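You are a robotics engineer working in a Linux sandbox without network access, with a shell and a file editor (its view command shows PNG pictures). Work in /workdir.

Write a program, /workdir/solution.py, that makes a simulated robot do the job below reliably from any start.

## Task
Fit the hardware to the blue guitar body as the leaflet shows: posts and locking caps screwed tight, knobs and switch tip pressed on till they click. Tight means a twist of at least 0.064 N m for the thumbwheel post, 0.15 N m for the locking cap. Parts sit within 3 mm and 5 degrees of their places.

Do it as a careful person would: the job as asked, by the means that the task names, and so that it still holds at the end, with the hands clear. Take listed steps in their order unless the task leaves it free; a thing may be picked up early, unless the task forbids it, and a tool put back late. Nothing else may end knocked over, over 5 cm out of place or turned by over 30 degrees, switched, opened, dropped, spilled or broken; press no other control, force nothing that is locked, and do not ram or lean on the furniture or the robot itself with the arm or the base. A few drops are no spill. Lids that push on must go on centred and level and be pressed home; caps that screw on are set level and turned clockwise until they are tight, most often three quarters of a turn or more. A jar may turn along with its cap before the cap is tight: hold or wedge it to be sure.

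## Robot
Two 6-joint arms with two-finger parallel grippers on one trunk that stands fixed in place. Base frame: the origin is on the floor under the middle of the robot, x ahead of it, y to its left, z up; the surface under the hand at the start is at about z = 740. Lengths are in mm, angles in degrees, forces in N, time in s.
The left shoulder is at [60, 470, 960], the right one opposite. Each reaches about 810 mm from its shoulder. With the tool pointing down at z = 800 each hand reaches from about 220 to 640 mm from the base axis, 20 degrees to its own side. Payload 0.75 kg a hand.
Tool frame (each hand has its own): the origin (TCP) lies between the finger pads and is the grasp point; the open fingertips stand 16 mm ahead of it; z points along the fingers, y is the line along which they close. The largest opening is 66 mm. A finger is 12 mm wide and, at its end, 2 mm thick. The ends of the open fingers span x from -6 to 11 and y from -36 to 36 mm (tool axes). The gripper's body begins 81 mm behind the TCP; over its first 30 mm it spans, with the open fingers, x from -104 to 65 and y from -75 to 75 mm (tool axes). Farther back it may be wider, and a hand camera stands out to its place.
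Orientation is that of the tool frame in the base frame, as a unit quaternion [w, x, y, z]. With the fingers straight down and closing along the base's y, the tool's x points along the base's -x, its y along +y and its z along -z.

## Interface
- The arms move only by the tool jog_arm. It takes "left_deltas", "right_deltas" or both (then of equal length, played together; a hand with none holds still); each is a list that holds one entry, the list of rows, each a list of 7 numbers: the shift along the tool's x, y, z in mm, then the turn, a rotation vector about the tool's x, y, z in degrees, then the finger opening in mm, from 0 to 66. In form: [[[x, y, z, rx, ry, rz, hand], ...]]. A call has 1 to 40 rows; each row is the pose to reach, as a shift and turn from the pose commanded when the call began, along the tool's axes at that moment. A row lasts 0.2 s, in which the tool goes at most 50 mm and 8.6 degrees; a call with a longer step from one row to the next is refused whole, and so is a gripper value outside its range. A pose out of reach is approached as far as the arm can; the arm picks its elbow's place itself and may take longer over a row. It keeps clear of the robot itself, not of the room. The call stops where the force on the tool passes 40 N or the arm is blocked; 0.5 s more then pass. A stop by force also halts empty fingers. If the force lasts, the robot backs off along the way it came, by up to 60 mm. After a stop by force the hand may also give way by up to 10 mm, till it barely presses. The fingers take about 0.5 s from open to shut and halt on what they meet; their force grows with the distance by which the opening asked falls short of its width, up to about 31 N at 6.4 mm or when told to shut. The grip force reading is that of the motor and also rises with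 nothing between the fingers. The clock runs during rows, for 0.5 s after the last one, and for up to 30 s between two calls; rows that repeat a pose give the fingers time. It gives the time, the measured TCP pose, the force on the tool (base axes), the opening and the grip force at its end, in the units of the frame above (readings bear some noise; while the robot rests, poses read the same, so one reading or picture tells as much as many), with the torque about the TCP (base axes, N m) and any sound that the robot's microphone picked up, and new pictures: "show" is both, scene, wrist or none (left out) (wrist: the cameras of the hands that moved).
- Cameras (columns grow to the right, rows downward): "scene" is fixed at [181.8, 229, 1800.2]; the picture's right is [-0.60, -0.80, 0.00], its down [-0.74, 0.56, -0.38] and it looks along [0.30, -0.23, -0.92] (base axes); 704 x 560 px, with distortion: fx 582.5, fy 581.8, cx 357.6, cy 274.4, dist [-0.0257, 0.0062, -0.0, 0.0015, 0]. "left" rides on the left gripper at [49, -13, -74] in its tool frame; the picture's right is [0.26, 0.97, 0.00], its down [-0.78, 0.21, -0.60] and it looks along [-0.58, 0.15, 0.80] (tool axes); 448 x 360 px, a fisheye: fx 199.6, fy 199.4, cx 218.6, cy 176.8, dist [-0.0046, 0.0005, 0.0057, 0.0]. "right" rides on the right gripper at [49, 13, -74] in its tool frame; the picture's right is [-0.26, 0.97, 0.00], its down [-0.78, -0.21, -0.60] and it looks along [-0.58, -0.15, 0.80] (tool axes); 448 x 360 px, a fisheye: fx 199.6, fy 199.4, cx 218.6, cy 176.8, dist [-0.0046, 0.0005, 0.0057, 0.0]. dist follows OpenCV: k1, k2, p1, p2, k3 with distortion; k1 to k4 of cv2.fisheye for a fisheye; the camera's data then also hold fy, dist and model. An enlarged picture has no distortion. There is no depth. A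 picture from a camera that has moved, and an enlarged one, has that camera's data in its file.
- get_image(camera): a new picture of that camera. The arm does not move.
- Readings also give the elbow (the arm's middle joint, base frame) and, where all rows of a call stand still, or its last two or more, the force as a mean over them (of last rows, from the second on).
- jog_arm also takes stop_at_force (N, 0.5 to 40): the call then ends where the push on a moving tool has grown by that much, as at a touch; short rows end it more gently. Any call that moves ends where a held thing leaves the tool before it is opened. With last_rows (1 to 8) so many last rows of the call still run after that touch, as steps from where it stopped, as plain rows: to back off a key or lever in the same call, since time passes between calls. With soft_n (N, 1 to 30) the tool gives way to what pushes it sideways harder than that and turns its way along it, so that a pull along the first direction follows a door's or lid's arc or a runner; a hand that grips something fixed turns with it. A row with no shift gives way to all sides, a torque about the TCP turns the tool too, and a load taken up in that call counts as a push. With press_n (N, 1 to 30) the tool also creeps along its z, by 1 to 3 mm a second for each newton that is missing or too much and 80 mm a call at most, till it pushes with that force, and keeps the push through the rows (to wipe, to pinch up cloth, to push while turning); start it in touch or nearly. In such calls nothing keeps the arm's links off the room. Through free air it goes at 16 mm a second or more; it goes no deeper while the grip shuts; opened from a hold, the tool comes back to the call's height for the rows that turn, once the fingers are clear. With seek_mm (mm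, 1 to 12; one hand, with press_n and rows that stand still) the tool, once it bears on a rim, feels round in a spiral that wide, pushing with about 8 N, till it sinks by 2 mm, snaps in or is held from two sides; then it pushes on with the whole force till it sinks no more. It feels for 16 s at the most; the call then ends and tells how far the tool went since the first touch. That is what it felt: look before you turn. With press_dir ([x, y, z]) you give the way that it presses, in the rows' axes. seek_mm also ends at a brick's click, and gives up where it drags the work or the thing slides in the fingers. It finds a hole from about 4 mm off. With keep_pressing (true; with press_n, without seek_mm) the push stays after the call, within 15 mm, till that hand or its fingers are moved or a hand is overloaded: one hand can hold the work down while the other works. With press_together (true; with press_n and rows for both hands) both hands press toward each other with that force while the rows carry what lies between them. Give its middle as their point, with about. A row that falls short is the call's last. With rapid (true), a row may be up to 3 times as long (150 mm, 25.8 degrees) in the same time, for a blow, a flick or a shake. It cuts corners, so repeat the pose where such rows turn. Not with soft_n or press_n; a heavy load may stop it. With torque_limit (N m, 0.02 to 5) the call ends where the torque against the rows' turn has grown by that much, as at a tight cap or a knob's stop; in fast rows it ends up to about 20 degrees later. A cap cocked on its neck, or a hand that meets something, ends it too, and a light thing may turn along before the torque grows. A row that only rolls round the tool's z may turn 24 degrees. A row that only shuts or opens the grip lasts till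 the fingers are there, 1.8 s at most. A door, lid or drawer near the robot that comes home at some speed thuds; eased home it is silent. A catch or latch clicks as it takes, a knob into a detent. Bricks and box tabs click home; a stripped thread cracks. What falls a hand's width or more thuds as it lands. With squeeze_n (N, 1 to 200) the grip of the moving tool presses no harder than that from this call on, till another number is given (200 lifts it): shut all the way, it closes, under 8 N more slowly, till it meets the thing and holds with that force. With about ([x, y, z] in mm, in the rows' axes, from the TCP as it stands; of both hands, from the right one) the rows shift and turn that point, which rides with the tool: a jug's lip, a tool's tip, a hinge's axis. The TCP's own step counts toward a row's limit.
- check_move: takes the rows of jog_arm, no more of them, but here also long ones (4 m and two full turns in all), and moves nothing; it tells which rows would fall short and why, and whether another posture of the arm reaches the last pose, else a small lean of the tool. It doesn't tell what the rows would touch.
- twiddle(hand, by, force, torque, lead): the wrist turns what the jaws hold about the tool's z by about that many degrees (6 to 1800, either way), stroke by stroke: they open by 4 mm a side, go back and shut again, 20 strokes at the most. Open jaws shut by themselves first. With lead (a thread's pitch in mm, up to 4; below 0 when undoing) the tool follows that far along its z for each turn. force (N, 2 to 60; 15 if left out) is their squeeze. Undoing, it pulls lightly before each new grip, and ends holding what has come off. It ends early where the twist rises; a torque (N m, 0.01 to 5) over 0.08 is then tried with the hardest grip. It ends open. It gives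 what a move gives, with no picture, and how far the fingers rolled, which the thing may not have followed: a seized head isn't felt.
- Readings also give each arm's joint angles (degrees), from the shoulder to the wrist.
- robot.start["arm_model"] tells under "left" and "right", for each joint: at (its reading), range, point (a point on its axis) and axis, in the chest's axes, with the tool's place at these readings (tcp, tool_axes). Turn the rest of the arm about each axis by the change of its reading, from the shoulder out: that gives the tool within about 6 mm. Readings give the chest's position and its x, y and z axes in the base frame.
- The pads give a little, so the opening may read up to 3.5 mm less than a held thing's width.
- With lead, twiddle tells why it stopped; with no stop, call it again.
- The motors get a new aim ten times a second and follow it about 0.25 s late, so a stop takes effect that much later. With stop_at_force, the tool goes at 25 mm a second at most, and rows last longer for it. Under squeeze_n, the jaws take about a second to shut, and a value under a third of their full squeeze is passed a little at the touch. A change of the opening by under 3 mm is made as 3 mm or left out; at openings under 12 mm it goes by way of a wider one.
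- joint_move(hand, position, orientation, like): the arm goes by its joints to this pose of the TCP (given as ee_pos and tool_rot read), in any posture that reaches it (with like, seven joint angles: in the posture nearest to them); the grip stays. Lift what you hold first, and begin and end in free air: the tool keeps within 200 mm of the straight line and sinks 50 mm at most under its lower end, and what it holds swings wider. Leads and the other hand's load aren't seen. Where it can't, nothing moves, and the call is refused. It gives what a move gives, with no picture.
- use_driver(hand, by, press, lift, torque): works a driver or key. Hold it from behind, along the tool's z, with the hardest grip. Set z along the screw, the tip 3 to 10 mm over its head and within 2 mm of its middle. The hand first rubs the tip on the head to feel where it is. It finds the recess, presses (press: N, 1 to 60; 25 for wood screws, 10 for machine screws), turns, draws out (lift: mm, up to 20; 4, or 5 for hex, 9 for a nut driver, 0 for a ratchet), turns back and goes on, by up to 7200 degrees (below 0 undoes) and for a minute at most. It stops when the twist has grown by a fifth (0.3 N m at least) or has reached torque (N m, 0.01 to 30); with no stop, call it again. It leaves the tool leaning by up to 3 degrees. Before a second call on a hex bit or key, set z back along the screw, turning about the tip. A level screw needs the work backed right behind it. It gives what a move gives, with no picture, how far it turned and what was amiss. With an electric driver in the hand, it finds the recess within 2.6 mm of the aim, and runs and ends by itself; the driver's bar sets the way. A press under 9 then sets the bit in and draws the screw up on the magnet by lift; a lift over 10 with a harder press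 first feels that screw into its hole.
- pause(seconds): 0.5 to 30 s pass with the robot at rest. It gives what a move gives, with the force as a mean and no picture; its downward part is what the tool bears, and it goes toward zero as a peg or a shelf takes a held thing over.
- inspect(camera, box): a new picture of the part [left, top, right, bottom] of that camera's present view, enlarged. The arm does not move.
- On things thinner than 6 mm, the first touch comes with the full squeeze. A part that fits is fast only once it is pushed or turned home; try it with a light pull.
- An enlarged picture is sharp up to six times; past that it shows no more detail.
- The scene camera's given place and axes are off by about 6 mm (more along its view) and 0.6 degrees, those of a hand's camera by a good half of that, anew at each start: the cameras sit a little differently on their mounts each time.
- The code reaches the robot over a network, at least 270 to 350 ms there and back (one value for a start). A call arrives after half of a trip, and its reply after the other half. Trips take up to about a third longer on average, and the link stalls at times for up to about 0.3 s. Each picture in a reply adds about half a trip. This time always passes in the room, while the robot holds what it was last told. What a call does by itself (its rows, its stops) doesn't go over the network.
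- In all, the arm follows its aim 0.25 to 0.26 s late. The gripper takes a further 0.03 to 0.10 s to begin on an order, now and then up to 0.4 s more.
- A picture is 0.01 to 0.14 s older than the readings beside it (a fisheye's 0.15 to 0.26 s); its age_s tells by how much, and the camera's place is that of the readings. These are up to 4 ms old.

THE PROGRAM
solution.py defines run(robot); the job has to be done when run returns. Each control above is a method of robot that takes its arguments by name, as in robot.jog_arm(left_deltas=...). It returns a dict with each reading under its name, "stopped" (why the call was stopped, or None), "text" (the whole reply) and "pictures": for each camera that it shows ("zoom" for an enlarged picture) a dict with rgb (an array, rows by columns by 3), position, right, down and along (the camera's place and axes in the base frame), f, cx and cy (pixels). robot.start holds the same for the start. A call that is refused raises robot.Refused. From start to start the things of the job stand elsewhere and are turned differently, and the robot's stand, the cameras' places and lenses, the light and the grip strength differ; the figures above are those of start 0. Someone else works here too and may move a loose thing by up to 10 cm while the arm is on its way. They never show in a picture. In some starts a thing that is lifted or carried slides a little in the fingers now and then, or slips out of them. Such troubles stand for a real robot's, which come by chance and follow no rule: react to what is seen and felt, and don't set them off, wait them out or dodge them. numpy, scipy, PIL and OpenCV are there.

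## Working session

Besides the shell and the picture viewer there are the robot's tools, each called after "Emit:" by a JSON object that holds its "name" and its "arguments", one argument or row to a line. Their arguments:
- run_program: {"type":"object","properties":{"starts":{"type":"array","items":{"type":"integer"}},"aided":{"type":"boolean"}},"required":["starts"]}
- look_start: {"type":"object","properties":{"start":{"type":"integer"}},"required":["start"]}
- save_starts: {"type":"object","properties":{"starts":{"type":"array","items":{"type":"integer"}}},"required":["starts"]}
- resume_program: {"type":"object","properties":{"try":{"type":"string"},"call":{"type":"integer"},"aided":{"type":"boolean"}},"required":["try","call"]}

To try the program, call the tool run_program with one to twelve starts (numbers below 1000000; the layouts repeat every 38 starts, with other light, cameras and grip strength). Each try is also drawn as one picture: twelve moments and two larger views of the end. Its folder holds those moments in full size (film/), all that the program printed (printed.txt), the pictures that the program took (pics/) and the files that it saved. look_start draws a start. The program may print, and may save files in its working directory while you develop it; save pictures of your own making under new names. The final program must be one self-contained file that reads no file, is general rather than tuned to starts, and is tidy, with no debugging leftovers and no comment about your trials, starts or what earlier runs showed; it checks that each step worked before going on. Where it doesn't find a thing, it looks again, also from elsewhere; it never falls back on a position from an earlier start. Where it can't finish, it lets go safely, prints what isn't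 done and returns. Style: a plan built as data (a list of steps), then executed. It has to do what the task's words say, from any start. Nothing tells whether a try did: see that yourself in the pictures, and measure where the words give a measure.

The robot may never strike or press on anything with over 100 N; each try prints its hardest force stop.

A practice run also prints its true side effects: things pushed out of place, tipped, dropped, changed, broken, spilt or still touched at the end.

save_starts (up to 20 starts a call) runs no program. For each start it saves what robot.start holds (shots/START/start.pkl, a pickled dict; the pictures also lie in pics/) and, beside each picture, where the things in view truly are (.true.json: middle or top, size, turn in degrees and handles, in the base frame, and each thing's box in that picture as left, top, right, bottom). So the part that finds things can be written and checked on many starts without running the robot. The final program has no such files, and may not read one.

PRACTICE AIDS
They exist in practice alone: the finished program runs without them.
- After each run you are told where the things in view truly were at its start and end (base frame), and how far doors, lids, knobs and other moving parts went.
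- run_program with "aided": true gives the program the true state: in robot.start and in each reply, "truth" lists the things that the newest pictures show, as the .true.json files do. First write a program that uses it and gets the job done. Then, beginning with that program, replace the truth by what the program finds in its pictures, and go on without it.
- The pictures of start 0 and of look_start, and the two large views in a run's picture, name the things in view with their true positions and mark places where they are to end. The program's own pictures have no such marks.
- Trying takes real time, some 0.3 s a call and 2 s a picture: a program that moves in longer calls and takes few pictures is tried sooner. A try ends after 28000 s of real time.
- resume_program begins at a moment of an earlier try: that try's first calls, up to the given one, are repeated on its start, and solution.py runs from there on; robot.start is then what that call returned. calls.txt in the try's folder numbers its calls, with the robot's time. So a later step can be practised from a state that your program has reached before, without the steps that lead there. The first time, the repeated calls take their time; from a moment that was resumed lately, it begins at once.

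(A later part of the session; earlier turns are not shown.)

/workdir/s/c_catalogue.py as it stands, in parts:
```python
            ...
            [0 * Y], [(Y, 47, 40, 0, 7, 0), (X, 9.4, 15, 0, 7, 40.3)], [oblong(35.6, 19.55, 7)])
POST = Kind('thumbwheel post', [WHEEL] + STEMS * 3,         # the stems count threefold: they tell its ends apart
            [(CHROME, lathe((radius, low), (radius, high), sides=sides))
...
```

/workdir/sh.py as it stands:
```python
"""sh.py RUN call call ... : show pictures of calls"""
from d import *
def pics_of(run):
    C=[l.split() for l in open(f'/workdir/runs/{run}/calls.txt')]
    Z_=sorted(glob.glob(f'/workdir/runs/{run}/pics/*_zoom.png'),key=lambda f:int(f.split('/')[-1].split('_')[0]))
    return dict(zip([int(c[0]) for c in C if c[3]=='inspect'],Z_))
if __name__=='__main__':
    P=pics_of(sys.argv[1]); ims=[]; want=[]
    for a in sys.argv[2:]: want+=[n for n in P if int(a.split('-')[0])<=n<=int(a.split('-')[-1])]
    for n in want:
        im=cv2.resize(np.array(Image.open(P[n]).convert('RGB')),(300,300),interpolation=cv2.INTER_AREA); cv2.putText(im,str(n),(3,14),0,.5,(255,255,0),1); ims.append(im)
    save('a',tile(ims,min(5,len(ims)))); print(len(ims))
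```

```bash
cd /workdir && cat off.py d.py mock.py sk.py st.py tb.py bl.py; ls runs | tail -30; ls runs/013_start10; nproc; free -g
```

```text
from d import *
exec(open('/workdir/exp/rec.py').read().split('def brief')[0].replace("np.set_printoptions","(lambda **k:0)"))
def brief(p): return '%s %s t%.0f h%.0f sc%.2f' % (p.kind.name, middle_of(p).round(1), angle_between(p.pose[:3, 2], Z), bearing(p.pose[:3, 0 if abs(p.pose[2, 2]) > .9 else 2]), p.score)
def load(path):
    class U(pickle.Unpickler):
        def persistent_load(s,k): return None if k=='robot' else globals()[k]
        def find_class(s,m,n): return globals()[n.split('.')[0]] if 'run_path' in m or m in('prog','__main__') else super().find_class(m,n)
    return U(open(path,'rb')).load()
def pics_of(run):
    C=[l.split() for l in open(f'/workdir/runs/{run}/calls.txt')]
    Z_=sorted(glob.glob(f'/workdir/runs/{run}/pics/*_zoom.png'),key=lambda f:int(f.split('/')[-1].split('_')[0]))
    return dict(zip([int(c[0]) for c in C if c[3]=='inspect'],Z_))
def pic(f): return {**json.load(open(f[:-3]+'json')),'rgb':np.array(Image.open(f).convert('RGB'))}
def stream(f):
    L=[]
    if os.path.exists(f):
        with open(f,'rb') as h:
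            while True:
                try: L.append(pickle.load(h))
                except EOFError: break
    return L
class Run:
    def __init__(s,run):
        s.run=run; s.P=pics_of(run); s.S={r[0]:r for r in stream(f'/workdir/runs/{run}/seen.pkl')}; s.F=stream(f'/workdir/runs/{run}/fits.pkl')
    def view(s,n,known=None):
        _,side,cam,tool,tint,w,o,scr,*size=s.S[n]; p=pic(s.P[n]); p=shrunk(p,size[0]/len(p['rgb'])) if size else p
        v=View(p,cam,[(gripper_shape(w),tool,.5 if o<w else 2)]+[(eval(k),T,m) for k,T,m in scr if k],tint); v.tool=tool; v.n=n; v.side=side; v.run=s.run
        if known is not None: classify(v,known)
        return v
def small(im,n=300): return cv2.resize(np.clip(im,0,255).astype(np.uint8),(n,n),interpolation=cv2.INTER_AREA)
def cls(v): return v.classes*255*(.4+.6*v.free[...,None])+30*v.free[...,None]
def label(im,t): cv2.putText(im,t,(3,14),0,.42,(0,0,0),3); cv2.putText(im,t,(3,14),0,.42,(255,255,255),1); return im
def coarser(v,p,finest=float(os.environ.get('FINE',4))):
    w=View(shrunk({'rgb':v.rgb,'f':v.focal[0],'cx':v.centre[0],'cy':v.centre[1]},finest/scale_at(v,p)),v.camera,v.screens,v.tint); w.tool=v.tool; return w
def cls(v): return np.dstack([v.classes[...,0],np.maximum(v.classes[...,1],.5*v.classes[...,3]),v.classes[...,2]])*255*(.4+.6*v.free[...,None])+30*v.free[...,None]
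import sys,pickle,json,os,glob,time
from PIL import Image
for _f in sorted(glob.glob('/workdir/s/*.py')): exec(compile(open(_f).read(),_f,'exec'))
np.set_printoptions(precision=2,suppress=True,linewidth=200)
def save(name,im): Image.fromarray(np.clip(im,0,255).astype(np.uint8)).save('/workdir/pics/'+name+'.png')
def tile(ims,n):
    h=max(i.shape[0] for i in ims); w=max(i.shape[1] for i in ims)
    W=np.zeros((h*((len(ims)+n-1)//n),w*n,3),np.uint8)
    for k,i in enumerate(ims):
        if i.ndim==2: i=np.dstack([i]*3)
        W[k//n*h:k//n*h+i.shape[0],k%n*w:k%n*w+i.shape[1]]=np.clip(i,0,255)
    return W
def draw(v,items,text='',k=1,crop=None):
    im=cv2.resize(v.rgb,None,fx=k,fy=k,interpolation=cv2.INTER_CUBIC).copy()
    for i,(sh,T) in enumerate(items):
        e=v.edges_of(sh,T)
        for u in e.pixels: 
            a=np.round((u+.5)*k-.5).astype(int); im[a[1],a[0]]=[(0,255,0),(255,0,255),(0,255,255),(255,255,0)][i%4]
    if crop is not None:
        c,r=crop; c=np.clip((np.array(c)*k).astype(int),r,np.array(im.shape[1::-1])-r); im=im[c[1]-r:c[1]+r,c[0]-r:c[0]+r].copy()
    cv2.putText(im,text,(3,14),0,.45,(0,0,0),3); cv2.putText(im,text,(3,14),0,.45,(255,255,255),1); return im
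def ortho(v,z,x0,x1,y0,y1,s):
    A,B=np.meshgrid(np.arange(x1,x0,-s),np.arange(y1,y0,-s),indexing='ij')
    return cv2.remap(v.rgb,v.project(np.stack([A,B,np.full_like(A,z,float)],-1)).astype(np.float32),None,cv2.INTER_LINEAR)
OFF={0:(0,0),1:(50,0),2:(50,-100),3:(50,-100),4:(100,0),5:(50,0),6:(100,-150),7:(50,0),8:(0,-100),9:(50,-100),10:(50,-50),11:(50,0),12:(100,0),13:(0,-100),14:(0,0),15:(0,-50),16:(50,0),17:(50,-50),18:(0,0),19:(100,-50)}
from scipy.spatial import cKDTree
def tune(build,p0,sd,groups,reaches=(8,6,4,3,3,3),quiet=False):
    """groups: list of dict(views=[(view,key)], pose, cov, exp); build(p,key)->Shape"""
    p=np.array(p0,float); n=len(p); sd=np.broadcast_to(sd,n)
    for reach in reaches:
        keys={k for g in groups for v,k in g['views']}
        S={k:build(p,k) for k in keys}; SP={k:[build(p+.02*np.eye(n)[j],k) for j in range(n)] for k in keys}
        H=np.diag(1/sd**2); b=(p0-p)/sd**2; subs=[]; sc=[]
        for g in groups:
            T=g['pose']; Js=[];ws=[];rs=[]
            for v,k in g['views']:
                e=v.edges_of(S[k],T)
                if not len(e.points): continue
                off,st=v.edges_near(e,reach); sg=reach/3.2; m=st*np.exp(-.5*(off/sg)**2); w=m.sum(1)/(m.sum(1)+.15)*e.weights/sg**2; r=(m*off).sum(1)/(m.sum(1)+1e-9)
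                sc.append(np.average(m.max(1),weights=e.weights))
                J=np.zeros((len(r),n))
                for j in range(n):
                    e2=v.edges_of(SP[k][j],T); dd,i=cKDTree(np.c_[e2.points,abs(e2.normals)*3]).query(np.c_[e.points,abs(e.normals)*3])
                    J[:,j]=np.clip(((e2.pixels[i]-e.pixels)*e.normals).sum(1)/.02,-60,60)*(dd<3)*(abs((e2.normals[i]*e.normals).sum(1))>.98)
                    J[abs(J[:,j])>4*norm(e.slopes,axis=1),j]=0
                Js.append(np.c_[J,e.slopes,np.radians(np.cross(e.points-T[:3,3],e.slopes)),e.outward]); ws.append(w); rs.append(r)
            J=np.vstack(Js); w=np.concatenate(ws)/4; r=np.concatenate(rs)
            A=J.T@(J*w[:,None]); c=J.T@(w*r); P=np.eye(7)/.25**2; cov=np.array(g['cov'],float); P[:6,:6]=np.linalg.inv(np.diag(cov**2) if cov.ndim==1 else cov)
            A[n:,n:]+=P; c[n:]+=P@np.r_[change_to(g['exp'],T),0]
            H+=A[:n,:n]-A[:n,n:]@np.linalg.solve(A[n:,n:],A[n:,:n]); b+=c[:n]-A[:n,n:]@np.linalg.solve(A[n:,n:],c[n:]); subs.append((A,c))
        x=np.linalg.solve(H,b); p+=x
        for g,(A,c) in zip(groups,subs):
            y=np.linalg.solve(A[n:,n:],c[n:]-A[n:,:n]@x); g['pose']=moved(g['pose'],y[:6]); g['bloom']=y[6]
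    if not quiet: print('p',p,'\n  sd',np.sqrt(np.diag(np.linalg.inv(H))),'score',np.mean(sc).round(2))
    return p
"""mock.py STATE steps : run steps against a kinematic stand-in (no vision) to catch slips in the code"""
from off import *
import traceback
class Mock:
    class Refused(Exception): pass
    def __init__(s,f): s.f=f; s.cmd={h.side:forward(h.joints) for h in f.hands}; s.w={h.side:h.width for h in f.hands}; s.t=0; s.n=0; s.want=20; s.turns=0; s.pic=pic(sorted(glob.glob('/workdir/runs/011_start0/pics/*zoom.png'))[0])
    def reply(s,stopped=None,text=''):
        r={'text':text,'stopped':stopped}; s.n+=1
        for h in s.f.hands:
            q=backward(s.cmd[h.side]); q=q-h.offset(q,0); T=forward(q); h.mockq=q
            r.update({f'{h.side}_joint angles':np.insert(q*h.fold,2,0),f'{h.side}_ee_pos':T[:3,3]+h.base,f'{h.side}_tool_rot':np.roll(Rotation.from_matrix(T[:3,:3]).as_quat(),1),f'{h.side}_grip_width':s.w[h.side]})
        return r
    def jog_arm(s,**k):
        side='left' if 'left_deltas' in k else 'right'; rows=np.array(k[side+'_deltas'][0]); assert np.isfinite(rows).all() and len(rows)<=40; json.dumps(k)
        s.cmd[side]=s.cmd[side]@pose(rows[-1,:3],turn(rows[-1,3:6])); s.w[side]=rows[-1,6] or s.want; s.t+=len(rows)*.2+.9
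        if 'torque_limit' in k: s.turns+=1
        return s.reply(None,'snap' if sys._getframe(2).f_code.co_name=='push' else '')
    def joint_move(s,hand,position,orientation):
        h=next(h for h in s.f.hands if h.side==hand); s.cmd[hand]=pose(position-h.base,Rotation.from_quat(np.roll(orientation,-1)).as_matrix()); return s.reply()
    def inspect(s,camera,box):
        h=next(h for h in s.f.hands if h.side==camera); C=pose(np.median(h.lens_shifts,axis=0))@forward(h.joints)@MOUNTS[camera]; s.t+=.6
        return {'pictures':{'zoom':{**s.pic,'position':C[:3,3]+h.base,'right':C[:3,0],'down':C[:3,1],'along':C[:3,2]}}}
def fit(views,shape,start,spread,reach,expected=None): return Fit(start,.7,np.eye(6),50)
def again(self,hand,part):
    self.bench.forget(part); v=hand.zoom(ball(middle_of(part),20)); part=Found(part.kind,part.pose if part.score else raised(part.pose,rise_to_rest(part.kind,part.pose)),.7); self.bench.note([part]); return part,v
Lookout.look_again=again
Lookout.survey=lambda s,p: s.look_at(np.array([*p[:2],GROUND.at(p)],float),250,22)
_pick=Fitter.pick
def pick(s,kind,tr,tool): M.want=tr.width-1; return _pick(s,kind,tr,tool)
Fitter.pick=pick
_sp=Fitter.sight_place
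def sp(s,st):
    v=_sp(s,st); d=v.eye-st.place(st.seat)[:3,3]; LOG.append('%s%.0f/%.0f'%(s.out[0].side[0],angle_between(d,Z),norm(d))); return v
Fitter.sight_place=sp
_bs=best_stroke
def best_stroke(*a):
    r=_bs(*a); LOG.append('stroke %s %d lean %.0f'%(r[0].side,5*len(r[1])-5,angle_between(r[1][0][:3,2],-Z))); return r
_plan=plan
def plan(*a):
    r=_plan(*a); LOG.append('[%s %s %.0f>%.0f]'%(r.hand.side[0],'F' if r.final else 'via',angle_between((r.source@r.grasp)[:3,2],-Z),angle_between((r.target@r.grasp)[:3,2],-Z))); return r
import d; d.fit,d.plan,d.best_stroke=fit,plan,best_stroke
def state(path):
    f=load(path); f.bench.loose=[Found(p.kind,p.pose,p.score) for p in f.bench.loose]; f.bench.fitted=[Found(p.kind,p.pose,1) for p in f.bench.fitted]; return f
if __name__=='__main__':
    f=state(sys.argv[1]); M=Mock(f)
    for h in f.hands: h.robot=M; h.aim=None; h.learn=lambda *a:0; h.lead[:,1]*=.1
    for k in eval(sys.argv[2]):
        LOG=[]; t=time.process_time(); t0=M.t
        try: f.carry_out(PLAN[k])
        except Trouble as e: print('TROUBLE',e)
        print(k,PLAN[k].name,'sim %.0f cpu %.0f'%(M.t-t0,time.process_time()-t),*LOG,flush=True)
    if len(sys.argv)>3: exec(sys.argv[3])
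import sys,re
for run in sys.argv[1:]:
    line=''
    for l in open(f'/workdir/runs/{run}/dev.txt'):
        if m:=re.search(r'STEP (\d+)',l): step=m[1]
        if m:=re.search(r'\[(\d+) \d+\] stroke (\w)\w+ (\d+) lean (\S+)',l):
            if line: print(line)
            line=f'{run[4:]} s{step} @{m[1]} {m[2]} {m[3]} L{m[4]}:'; tot=0
        if m:=re.search(r' turn (\d+) (STOP)? ?(wary)?',l):
            tot+=int(m[1]); line+=(' %s*(%d)'%(m[1],tot) if m[2] else ' w' if m[3] else ' .')
        if 'did not get hold' in l and line: print(line,'LOST at',tot); line=''
        if 'twisted' in l: line+=' =%d'%tot
        if (m:=re.search(r'examine.*\[ *(\S+) +(\S+) +(\S+) .*sc (\S+)',l)) and line: print(line,'z',m[3],m[4]); line=''
from off import *
run,a,b=sys.argv[1],int(sys.argv[2]),int(sys.argv[3])
for n,name,k,r in stream(f'runs/{run}/log.pkl'):
    if a<=n<=b and name!='inspect':
        side='left' if 'left_deltas' in k or k.get('hand')=='left' else 'right'
        rows=k.get(side+'_deltas',[[[0]*7]])[0]
        print(n,'%.0f'%r['time'],name[:3],side[0],len(rows),'g%.0f'%rows[-1][6],{x:y for x,y in k.items() if x in('torque_limit','squeeze_n')},'w',r[side+'_grip_width'],'ff',r[side+'_finger_force'],'F',r[side+'_ft_force'],'T',r[side+'_ft_torque'],'p',r[side+'_ee_pos'],(r['stopped'] or '')[11:50])
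from off import *
import re
for run in sys.argv[1:]:
    last=None; out=[]; txt=open(f'runs/{run}/dev.txt').read(); steps=[(int(m[1]),m[2]) for m in re.finditer(r'\[(\d+) \d+\] STEP (\d+)',txt)]
    begin=min([a for a,s in steps if int(s)>=4]+[9999]); s0=int(run.split('start')[1]); name=None
    for n,_,k,r in stream(f'runs/{run}/log.pkl'):
        if n<begin: continue
        for t in r.get('truth') or []:
            if 'humbucker' in t['name'] and 788<t['centre'][2]<792 and name in (None,t['name']):
                p=np.r_[t['centre'][:2],t['yaw']]; name=t['name']
                if last is None: first=p; last=p
                if abs(p-last).max()>1.9: out.append('%d(s%s):%s'%(n,([s for a,s in steps if a<=n] or ['-'])[-1],','.join('%g'%x for x in (p-first).round(1)))); last=p
    print(run,first if last is not None else None,*out, 'end',p-first if last is not None else '')
from off import *
for run in sys.argv[1:]:
    f=load(sorted(glob.glob(f'runs/{run}/state_*.pkl'))[0]); prev=-9; before=None
    for n,name,k,r in stream(f'runs/{run}/log.pkl'):
        s=r.get('stopped') or ''
        if 'blocked' in s or 'passed its limit' in s:
            side='left' if 'left_deltas' in k else 'right'; h=next(h for h in f.hands if h.side==side); h.read({**r,'pictures':{}}); T=h.tool
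            if n-prev>2: print(run,n,side,'pinch',apply(T,PINCH).round(),'z',T[:3,2],'x',T[:3,0],'q',h.joints.round(),'base',r[side+'_ee_pos'],'elbow',r[side+'_elbow'],'F',r[side+'_ft_force'],s[30:75],'leaf',f.bench.leaflet[:2,3].round(),bearing(f.bench.leaflet[:,0]).round())
            prev=n
011_start2
011_start4
011_start5
011_start6
011_start7
011_start8
012_start0
012_start1
012_start11
012_start12
012_start13
012_start14
012_start15
012_start17
012_start19
012_start3
012_start8
012_start9
013_start10
013_start11
013_start12
013_start16
013_start18
013_start2
013_start3
013_start4
013_start5
013_start6
013_start7
013_start8
calls.txt
dev.txt
film
film.png
fits.pkl
log.pkl
pics
places.pkl
printed.txt
seen.pkl
solution.py
state_1014_18.pkl
state_1048_19.pkl
state_283_2.pkl
state_337_4.pkl
state_452_5.pkl
state_552_6.pkl
state_56_0.pkl
state_694_13.pkl
state_722_14.pkl
state_844_15.pkl
state_91_1.pkl
state_943_16.pkl
state_980_17.pkl
2
               total        used        free      shared  buff/cache   available
Mem:               3           0           3           0           0           3
Swap:              0           0           0
```

View /workdir/runs/013_start6/film.png

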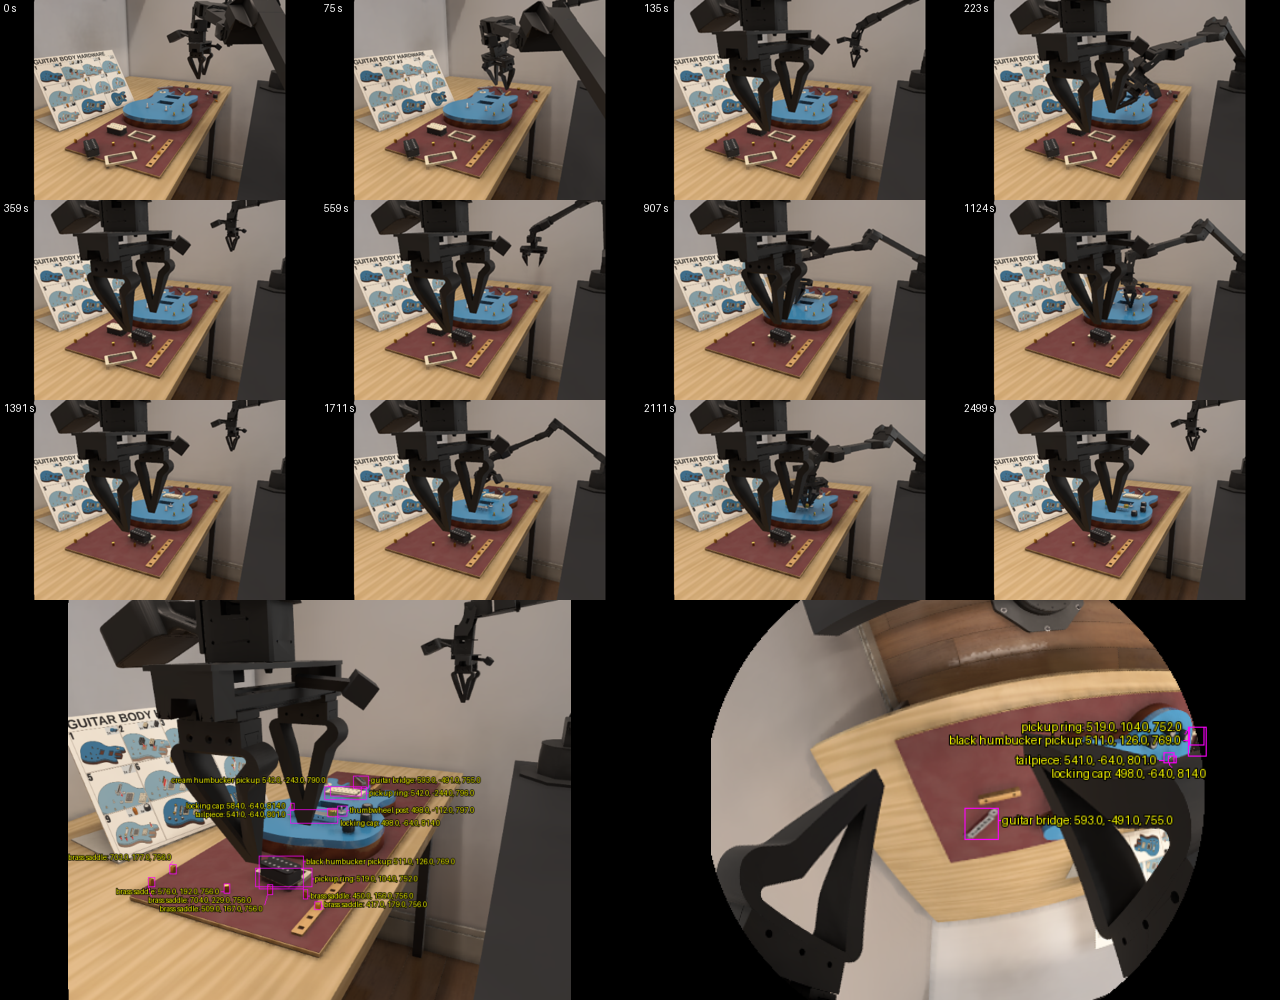

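```bash
cd /workdir && for s in 2 3 4 5 6 7 8 10 11 12 16 18; do echo "== $s"; grep -E "PRINT|FAILED|END" runs/013_start$s/dev.txt | sed 's/; looking again//; s/thumbwheel //; s/locking //; s/PRINT //' | cut -c1-110 | head -24; done
```

```text
== 2
[492 1170] bridge at (0, 44): it does not go in; setting it aside
[969 1986] saddle at (-26.25, 44): it does not go in; setting it aside
[1426 3014] END cpu 97.473895003
== 3
[365 700] post at (43, 44): it does not go in; setting it aside
[519 1191] post at (-43, 44): the fingers did not get hold of it
[933 1954] tailpiece at (0, 92): it is not on its place
[940 1977] cap at (43, 92): it is not where it was
[1303 2816] END cpu 81.750169895
== 4
[530 1315] FAILED 6 no bridge is to be seen
[530 1315] tailpiece at (0, 92): no grasp takes the tailpiece to its place
[613 1472] cap at (43, 92): the fingers did not get hold of it
[714 1748] cap at (43, 92): the fingers did not get hold of it
[783 1886] cap at (-43, 92): it is not where it was
[793 1897] cap at (-43, 92): no grasp takes the locking cap to its place
[804 1921] cap at (-43, 92): it cannot be put on as it is held; setting it aside
[895 2200] cap at (-43, 92): it is not on its place
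[1089 2573] END cpu 120.87847438899999
== 5
[1008 2416] END cpu 75.81467546
== 6
[114 254] black pickup at (0, 0): it slipped out of the fingers
[123 272] black pickup at (0, 0): it is not where it was
[127 280] black pickup at (0, 0): it is not where it was
[137 304] black pickup at (0, 0): it is not where it was
[260 573] FAILED 0 no black pickup is to be seen
[304 674] pickup ring at (0, -88): it is not where it was
[502 1267] bridge at (0, 44): no grasp takes the bridge to its place
[676 1634] FAILED 6 no bridge is to be seen
[678 1642] tailpiece at (0, 92): it is not where it was
[921 2302] knob at (-108, 72): it is not where it was
[1026 2499] END cpu 173.983961941
== 7
[284 682] post at (43, 44): the fingers did not get hold of it
[308 728] post at (43, 44): the fingers did not get hold of it
[321 760] post at (43, 44): the fingers did not get hold of it
[331 782] post at (43, 44): the fingers did not get hold of it
[443 969] post at (43, 44): it does not go in; setting it aside
[458 1000] post at (43, 44): the fingers did not get hold of it
[599 1207] post at (43, 44): it does not go in; setting it aside
[604 1221] post at (43, 44): it is not where it was
[625 1266] FAILED 4 10 attempts were not enough
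[749 1452] post at (-43, 44): it does not go in; setting it aside
[876 1638] post at (-43, 44): it does not go in; setting it aside
[1000 1816] post at (-43, 44): it does not go in; setting it aside
[1118 1983] post at (-43, 44): it does not go in; setting it aside
[1230 2140] post at (-43, 44): it does not go in; setting it aside
[1356 2319] post at (-43, 44): it does not go in; setting it aside
[1462 2466] post at (-43, 44): it does not go in; setting it aside
[1569 2615] post at (-43, 44): it does not go in; setting it aside
[1574 2628] FAILED 5 10 attempts were not enough
[1653 2766] tailpiece at (0, 92): it does not go in; setting it aside
[1703 2850] tailpiece at (0, 92): it does not go in; setting it aside
[1744 2921] tailpiece at (0, 92): it does not go in; setting it aside
[1784 2985] tailpiece at (0, 92): it does not go in; setting it aside
[1784 2985] tailpiece at (0, 92): there is no place to set it down
[1958 3303] FAILED 13 no tailpiece is to be seen
== 8
[345 839] post at (-43, 44): the fingers did not get hold of it
[348 842] post at (-43, 44): no grasp takes the thumbwheel post to its place
[351 848] post at (-43, 44): no grasp takes the thumbwheel post to its place
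[362 868] post at (-43, 44): no grasp takes the thumbwheel post to its place
[365 875] post at (-43, 44): no grasp takes the thumbwheel post to its place
[371 890] post at (-43, 44): no grasp takes the thumbwheel post to its place
[375 894] post at (-43, 44): no grasp takes the thumbwheel post to its place
[523 1180] FAILED 5 no post is to be seen
[851 1994] END cpu 108.606176909
== 10
[108 267] cream pickup at (0, -88): it is not where it was
[283 614] FAILED 1 no cream pickup is to be seen
[694 1638] FAILED 6 no bridge is to be seen
[909 2239] cap at (-43, 92): the fingers did not get hold of it
[1076 2550] END cpu 134.14679697000003
== 11
[119 282] pickup ring at (0, 0): it is not where it was
[321 797] post at (43, 44): it is not on its place
[1167 2791] END cpu 74.52407745999999
== 12
[380 932] post at (-43, 44): the fingers did not get hold of it
[422 1086] post at (-43, 44): the fingers did not get hold of it
[584 1382] FAILED 5 no post is to be seen
[769 1682] cap at (43, 92): it does not go in; setting it aside
[883 1843] cap at (43, 92): it does not go in; setting it aside
[1065 2239] cap at (43, 92): the fingers did not get hold of it
[1189 2578] cap at (-43, 92): the fingers did not get hold of it
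[1383 2956] FAILED 15 no cap is to be seen
[1413 3005] knob at (-92, 18): it is not on its place
[1553 3211] knob at (-92, 18): it does not go in; setting it aside
[1665 3369] knob at (-92, 18): it does not go in; setting it aside
[1779 3527] knob at (-92, 18): it does not go in; setting it aside
[1784 3539] END cpu 184.775437034
== 16
[651 1498] tailpiece at (0, 92): it is not where it was
[838 2064] cap at (-43, 92): the fingers did not get hold of it
[1040 2447] END cpu 73.757193631
== 18
[54 150] black pickup at (0, 0): it is not where it was
[123 274] black pickup at (0, 0): it is not on its place
[288 634] FAILED 0 no black pickup is to be seen
[297 656] cream pickup at (0, -88): it slipped out of the fingers
[433 926] FAILED 1 no cream pickup is to be seen
[433 926] post at (43, 44): no grasp takes the thumbwheel post to its place
[441 947] post at (43, 44): it is not where it was
[446 955] post at (43, 44): no grasp takes the thumbwheel post to its place
[591 1176] post at (43, 44): it does not go in; setting it aside
[605 1204] post at (43, 44): it slipped out of the fingers
[618 1218] post at (43, 44): no grasp takes the thumbwheel post to its place
[625 1228] post at (43, 44): no grasp takes the thumbwheel post to its place
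[628 1235] post at (43, 44): no grasp takes the thumbwheel post to its place
[638 1250] post at (43, 44): no grasp takes the thumbwheel post to its place
[646 1278] post at (43, 44): it is not where it was
[651 1283] FAILED 4 10 attempts were not enough
[653 1292] post at (-43, 44): it is not where it was
[661 1303] post at (-43, 44): no grasp takes the thumbwheel post to its place
[664 1308] post at (-43, 44): no grasp takes the thumbwheel post to its place
[667 1313] post at (-43, 44): no grasp takes the thumbwheel post to its place
[672 1319] post at (-43, 44): no grasp takes the thumbwheel post to its place
[676 1330] post at (-43, 44): no grasp takes the thumbwheel post to its place
[682 1336] post at (-43, 44): no grasp takes the thumbwheel post to its place
[687 1350] post at (-43, 44): no grasp takes the thumbwheel post to its place
```

```bash
cd /workdir && grep -E "^\[(9[0-9]|1[0-4][0-9]) " runs/013_start6/dev.txt | cut -c1-190 | head -70; echo; grep -nE "bridge|tailp" runs/013_start6/dev.txt | cut -c1-170 | head -30; python3 sh.py 013_start6 108-140
```

```text
[101 223]   found black pickup [ 73.8 405.1 -30.9] t0 h142 sc0.72
[102 223]   hunted black pickup 1
[102 223] plan black pickup [ 73.8 405.1 -30.9] t0 h142 sc0.72 left via black pickup [-122.  210.  -31.] t0 h180 sc0.72 lean 15 15 tips [-1.29  0.   15.17] open 44.0
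[105 238]   again black pickup [ 76.8 404.1 -30.6] t1 h142 sc0.69 [ 2.93 -0.94  0.31]
[109 246]   settle [ 1.06 -0.12  0.32] -> [ 0.08 -0.    0.52] [ 0.07  0.12 -0.13] 2 calls
[112 250]   measure [-0.52 -0.64  0.02  0.13 -0.15 -0.22] sc 0.57 y -0.09 w 37.3
[113 253] STOPPED stopped in row 8 (left hand): the held thing left the tool; the commanded pose is now the measured one
[114 254] PRINT black pickup at (0, 0): it slipped out of the fingers; looking again
[120 265]   found black pickup [-34.  278.5 -30.7] t0 h168 sc0.48
[121 265]   hunted black pickup 1
[121 265] plan black pickup [-34.  278.5 -30.7] t0 h168 sc0.48 left via black pickup [-122.  210.  -31.] t0 h180 sc0.48 lean 8 8 tips [-0.65  0.   15.04] open 44.0
[123 272] PRINT black pickup at (0, 0): it is not where it was; looking again
[125 276]   found black pickup [-30.6 282.5 -30.7] t1 h167 sc0.48
[125 276]   hunted black pickup 1
[125 276] plan black pickup [-30.6 282.5 -30.7] t1 h167 sc0.48 left via black pickup [-122.  210.  -31.] t0 h180 sc0.48 lean 9 8 tips [-0.65  0.   15.04] open 44.0
[127 280] PRINT black pickup at (0, 0): it is not where it was; looking again
[131 290]   hunted black pickup 0
[135 300]   found black pickup [-26.7 282.3 -30.6] t1 h167 sc0.51
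[135 300]   hunted black pickup 1
[135 300] plan black pickup [-26.7 282.3 -30.6] t1 h167 sc0.51 left via black pickup [-122.  210.  -31.] t0 h180 sc0.51 lean 9 8 tips [-0.65  0.   15.04] open 44.0
[137 304] PRINT black pickup at (0, 0): it is not where it was; looking again
[142 314]   hunted black pickup 0

13:[43 130]   found tailpiece [  53.1 -334.6  -37.6] t0 h128 sc0.67
20:[51 142]   found tailpiece [ 157.6 -349.5  -37.6] t0 h44 sc0.75
46:[219 488]   found bridge [135.4 132.   10. ] t19 h97 sc0.51
218:[502 1267] STEP 6 bridge at (0, 44) known bcckkkpssssssttt
219:[502 1267] PRINT bridge at (0, 44): no grasp takes the bridge to its place; looking again
220:[512 1286]   hunted bridge 0
228:[676 1634]   hunted bridge 0
229:[676 1634] PRINT FAILED 6 no bridge is to be seen
230:[676 1634] STEP 13 tailpiece at (0, 92) known cckkkkpssssssttt
231:[676 1634] plan tailpiece [  53.1 -334.6  -37.6] t0 h128 sc0.67 right final lean -30 -30 tips [-0.75  0.    4.7 ] open 23.6
232:[678 1642] PRINT tailpiece at (0, 92): it is not where it was; looking again
233:[683 1650]   hunted tailpiece 1
234:[683 1650] plan tailpiece [ 157.6 -349.5  -37.6] t0 h44 sc0.75 right final lean -30 -30 tips [0.75 0.   4.7 ] open 23.6
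235:[685 1659]   again tailpiece [ 156.7 -351.   -37.4] t1 h45 sc0.78 [-0.84 -1.53  0.2 ]
248:[709 1705]   examine tailpiece at (0, 92) [ 0.37 -0.48  1.31 -0.04 -0.21 -0.02] sc 0.62 views 1 BEARS
15
```

View /workdir/pics/a.png

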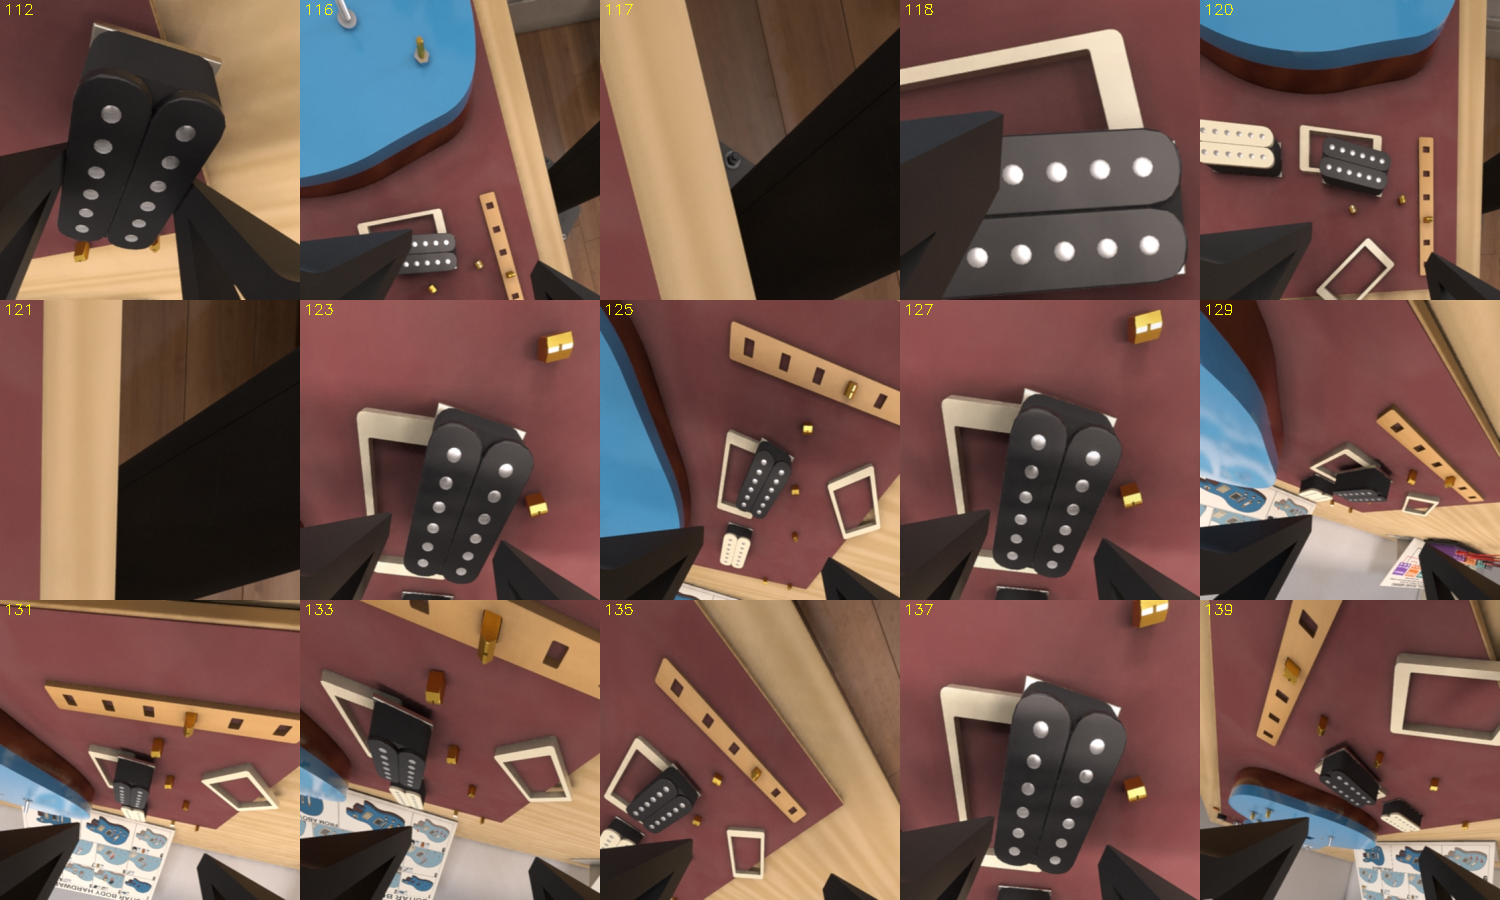

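```bash
cd /workdir && grep -E "^\[(9[0-9]|1[01][0-9]) " runs/013_start10/dev.txt | cut -c1-190 | head -30; echo; grep -E "bridge|tailp" runs/013_start10/dev.txt | cut -c1-170 | head -8;  grep -E "bridge|tailp" runs/013_start4/dev.txt | cut -c1-170 | head -8;  grep -E "bridge|tailp" runs/013_start12/dev.txt | cut -c1-170 | head -8; python3 sh.py 013_start10 100-135
```

```text
[90 229]   body [-0.17  0.12  0.33  0.15  0.06 -0.14] sc 0.77 seen 180
[91 229]   sighted right slant 44 bearing -74 dist 153
[91 229]   examine black pickup at (0, 0) [  0.56   0.27 -15.75  -0.57  -0.07   0.26] sc 0.61 views 1 BEARS
[91 229] DONE 0 78 s
[91 229] STEP 1 cream pickup at (0, -88) known cckkkppprrsssssstt
[91 229] plan cream pickup [195.5 271.3 -34.9] t9 h46 sc0.70 left via cream pickup [-34. -62.  13.] t0 h150 sc0.70 lean 46 53 tips [-3.97  0.   16.96] open 56.0
[94 239]   again cream pickup [195.6 268.7 -35.3] t8 h46 sc0.61 [ 0.12 -2.69 -0.34]
[100 252]   settle [ 1.72 -3.75  2.57] -> [-0.18 -4.13  2.41] [ 0.33 -1.13  0.59] 4 calls
[103 256]   measure [-0.58  0.45 -0.77 -2.97  0.15 -0.07] sc 0.28 y 0.55 w 40.3
[106 264]   sink 4.3 [-32.17 -59.57   2.46] -> [-31.43 -59.25   1.75] F [-1.5, 1.9, 2.0]
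[108 267] PRINT cream pickup at (0, -88): it is not where it was; looking again
[111 277]   body [-0.41 -0.07  0.32 -0.11 -0.05 -0.21] sc 0.81 seen 295
[112 277]   sighted right slant 44 bearing -121 dist 151
[114 282]   body [-0.13  0.34  0.3   0.01  0.02 -0.09] sc 0.71 seen 358
[115 282]   sighted right slant 42 bearing -60 dist 155
[117 286]   body [-0.6   0.49  0.14  0.09  0.04  0.06] sc 0.73 seen 406
[118 286]   sighted right slant 15 bearing -60 dist 157

[51 145]   found tailpiece [  96.1 -358.   -37.6] t0 h0 sc0.83
[142 335]   found tailpiece [-182.  -323.2  -46.6] t0 h96 sc0.58
[552 1367] STEP 6 bridge at (0, 44) known cckkkprssssssttt
[694 1638]   hunted bridge 0
[694 1638] PRINT FAILED 6 no bridge is to be seen
[694 1638] STEP 13 tailpiece at (0, 92) known cckkkprssssssttt
[694 1638] plan tailpiece [  96.1 -358.   -37.6] t0 h0 sc0.83 right final lean -45 -45 tips [0. 0. 6.] open 23.6
[697 1650]   again tailpiece [  93.4 -359.2  -37.7] t1 h0 sc0.75 [-2.68 -1.2  -0.14]
[50 143]   found tailpiece [ 147.  -372.9  -37.6] t0 h112 sc0.82
[50 143]   found tailpiece [ 137.9 -266.2  -46.6] t0 h169 sc0.61
[397 1055] STEP 6 bridge at (0, 44) known cckkkssssssttt
[530 1315]   hunted bridge 0
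[530 1315] PRINT FAILED 6 no bridge is to be seen
[530 1315] STEP 13 tailpiece at (0, 92) known cckkksssssssttt
[530 1315] PRINT tailpiece at (0, 92): no grasp takes the tailpiece to its place; looking again
[532 1319]   found bridge [ 128.7 -269.3  -38.1] t0 h170 sc0.85
[40 124]   found tailpiece [  94.9 -358.1  -37.6] t0 h0 sc0.81
[48 135]   found tailpiece [ 203.1 -297.6  -46.6] t0 h107 sc0.53
[584 1382] STEP 13 tailpiece at (0, 92) known cckkkssssssttt
[584 1382] plan tailpiece [  94.9 -358.1  -37.6] t0 h0 sc0.81 right via tailpiece [-138.   -62.   -37.6] t0 h-90 sc0.81 lean 15 15 tips [-0.78  0.    3.1 ] open 23.6
[586 1389]   again tailpiece [  96.3 -358.8  -37.5] t1 h-0 sc0.81 [ 1.41 -0.7   0.09]
[597 1409]   again tailpiece [-138.7  -63.1  -37.4] t0 h-89 sc0.78 [ 0.32 -0.68  0.42]
[597 1409] plan tailpiece [-138.7  -63.1  -37.4] t0 h-89 sc0.78 left final lean -22 -23 tips [3.   0.   3.99] open 23.6
[600 1420]   again tailpiece [-140.4  -63.4  -37.3] t1 h-89 sc0.72 [-1.75 -0.31  0.06]
18
```

View /workdir/pics/a.png

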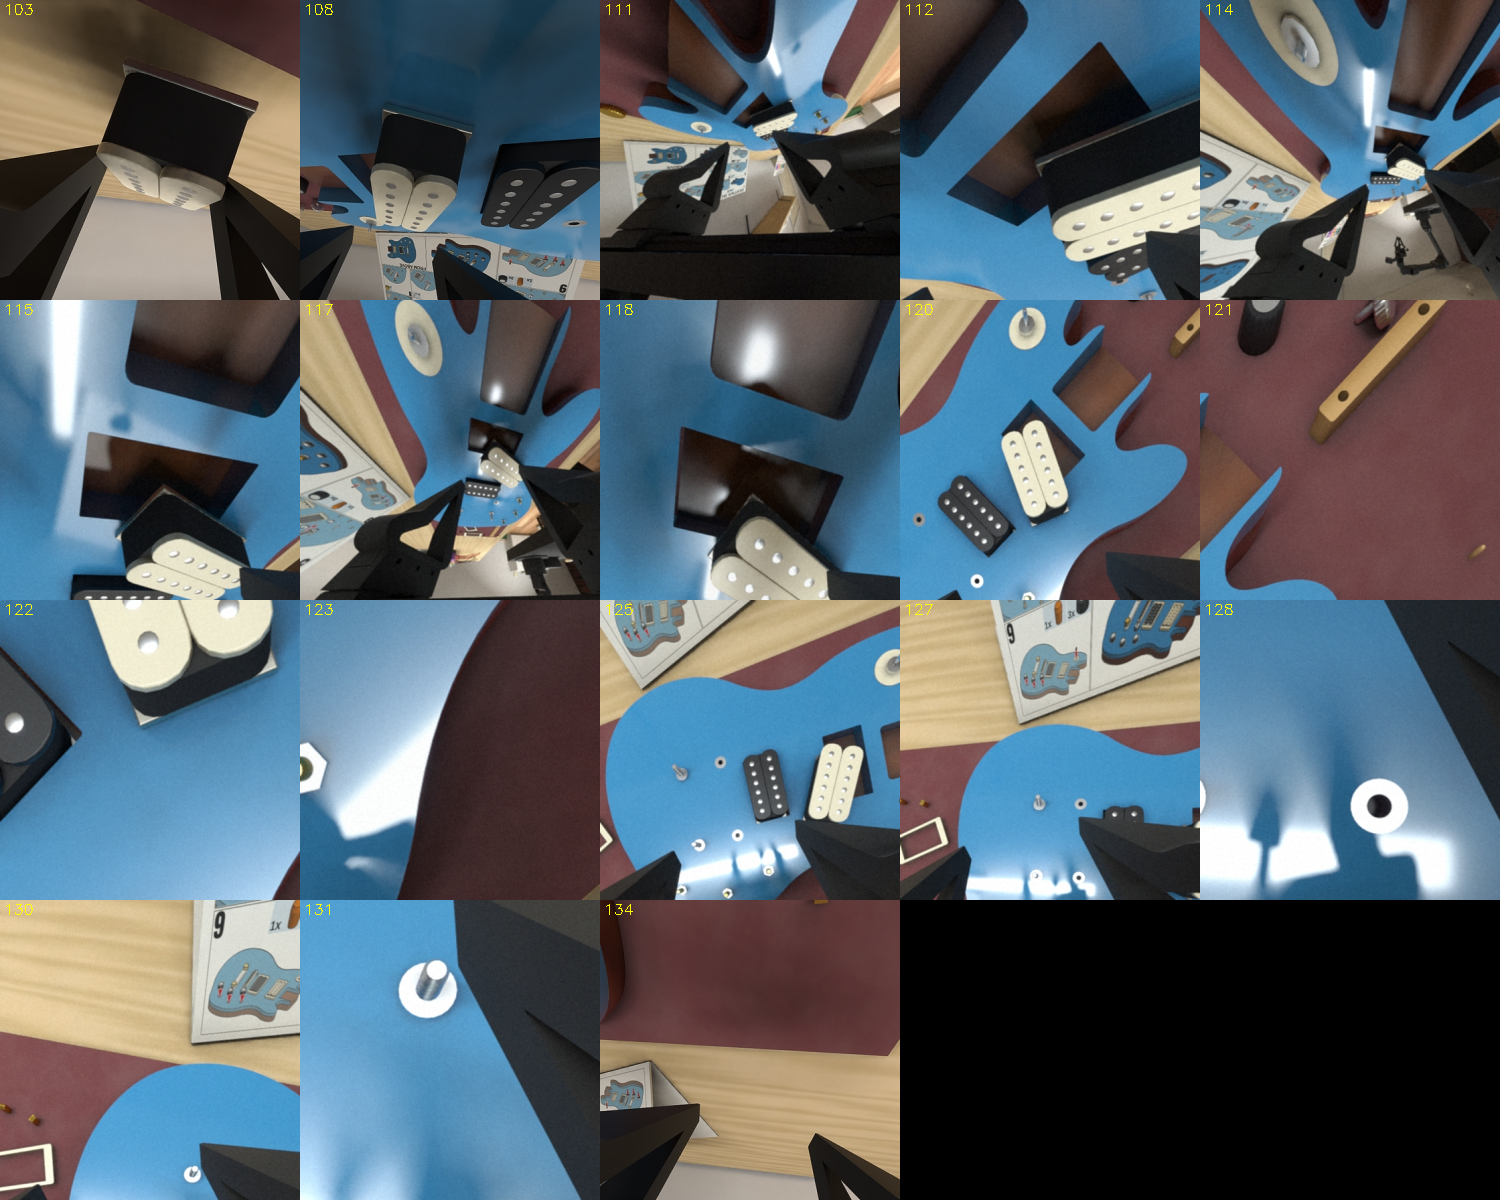

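```bash
cd /workdir && for r in runs/0{08,09,10,11,12,13}_start*; do [ -f $r/dev.txt ] && { n=$(grep -c "^\[.*\] plan" $r/dev.txt); l=$(grep -E "held thing left" $r/dev.txt | cut -d']' -f1 | tr '\n' ' '); echo -n "${r:5} $n {$l}; "; }; done; echo; grep -E "^\[(10[0-9]|11[0-9]|12[0-9]|29[0-9]|30[0-5]) " runs/013_start18/dev.txt | cut -c1-170 | grep -v settle | head -50; python3 sh.py 013_start18 108-127 290-302
```

```text
008_start0 4 {}; 008_start14 3 {}; 009_start0 4 {}; 009_start1 5 {}; 009_start10 5 {}; 009_start11 6 {}; 009_start12 0 {}; 009_start16 3 {}; 009_start18 4 {}; 009_start2 5 {}; 009_start4 1 {}; 009_start5 5 {}; 009_start6 5 {}; 009_start7 7 {}; 010_start0 9 {}; 010_start5 6 {}; 010_start7 6 {[90 207 }; 011_start0 7 {}; 011_start1 4 {}; 011_start10 9 {}; 011_start12 3 {}; 011_start16 8 {}; 011_start18 4 {}; 011_start2 5 {}; 011_start4 4 {}; 011_start5 5 {}; 011_start6 2 {}; 011_start7 6 {}; 011_start8 5 {}; 012_start0 5 {}; 012_start1 11 {}; 012_start11 3 {}; 012_start12 6 {}; 012_start13 3 {}; 012_start14 4 {}; 012_start15 6 {}; 012_start17 5 {}; 012_start19 2 {}; 012_start3 10 {}; 012_start8 11 {}; 012_start9 9 {}; 013_start10 17 {}; 013_start11 27 {}; 013_start12 22 {[378 928 [420 1080 [1063 2234 }; 013_start16 26 {}; 013_start18 17 {[296 655 [604 1202 [807 1682 }; 013_start2 33 {}; 013_start3 33 {[517 1184 }; 013_start4 21 {}; 013_start5 27 {}; 013_start6 21 {[113 253 }; 013_start7 28 {[282 677 [306 724 [329 779 }; 013_start8 18 {}; 
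[100 228]   sink 7.3 [-0.07 -2.5   3.76] -> [-0.73 -1.6   1.69] F [-2.3, 3.9, -0.6]
[101 230]   sink 6.2 [-0.73 -1.6   1.69] -> [-0.25 -1.72  0.71] F [0.0, 0.5, -0.1]
[102 230]   measure_on 1.0 [ 0.34  0.08  0.05 -0.03  0.81 -0.04] sc 0.48 y 0.32 w 37.4
[103 230]   mate [0. 0. 0. 0. 0. 0.] sc 0.00 seen 0
[108 239]   sink 7.4 [ 0.28 -1.59  3.94] -> [-1.37 -1.43 -0.35] F [-0.6, 0.8, -1.3]
[112 247]   lowered -15.0 [ 0.54 -1.53 -9.29] F [0.6, -1.9, 6.0]
[112 247]   sinks True [  1.04  -0.05 -10.28   0.05  -0.11   0.36]
[112 247]   inserted [  1.04  -0.05 -10.28   0.05  -0.11   0.36] z -9.3
[115 255]   body [-0.64  0.07 -0.63 -0.02 -0.18 -0.08] sc 0.85 seen 258
[116 255]   sighted left slant 42 bearing 104 dist 155
[118 262]   body [-0.57 -2.18  0.98 -0.22 -0.   -0.07] sc 0.86 seen 474
[119 262]   sighted left slant 31 bearing 178 dist 155
[122 274]   body [ 0.81  0.03 -0.08 -0.03 -0.24 -0.11] sc 0.80 seen 202
[123 274]   sighted right slant 43 bearing -105 dist 153
[123 274] PRINT black pickup at (0, 0): it is not on its place; looking again
[125 278]   body [ 0.74  0.18 -0.41  0.23 -0.08 -0.18] sc 0.75 seen 197
[126 278]   sighted right slant 52 bearing -59 dist 155
[128 284]   body [-0.17 -0.14 -0.03  0.06  0.18  0.1 ] sc 0.80 seen 328
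[129 284]   sighted right slant 7 bearing 32 dist 158
[290 644]   again cream pickup [ 80.8 247.2 -30.6] t1 h7 sc0.66 [0.15 0.09 0.33]
[295 652]   measure [-1.97 -0.14  0.09 -0.23 -0.08  0.32] sc 0.58 y 0.30 w 37.4
[296 655] STOPPED stopped in row 5 (left hand): the held thing left the tool; the commanded pose is now the measured one
[297 656] PRINT cream pickup at (0, -88): it slipped out of the fingers; looking again
[303 666]   hunted cream pickup 0
13
```

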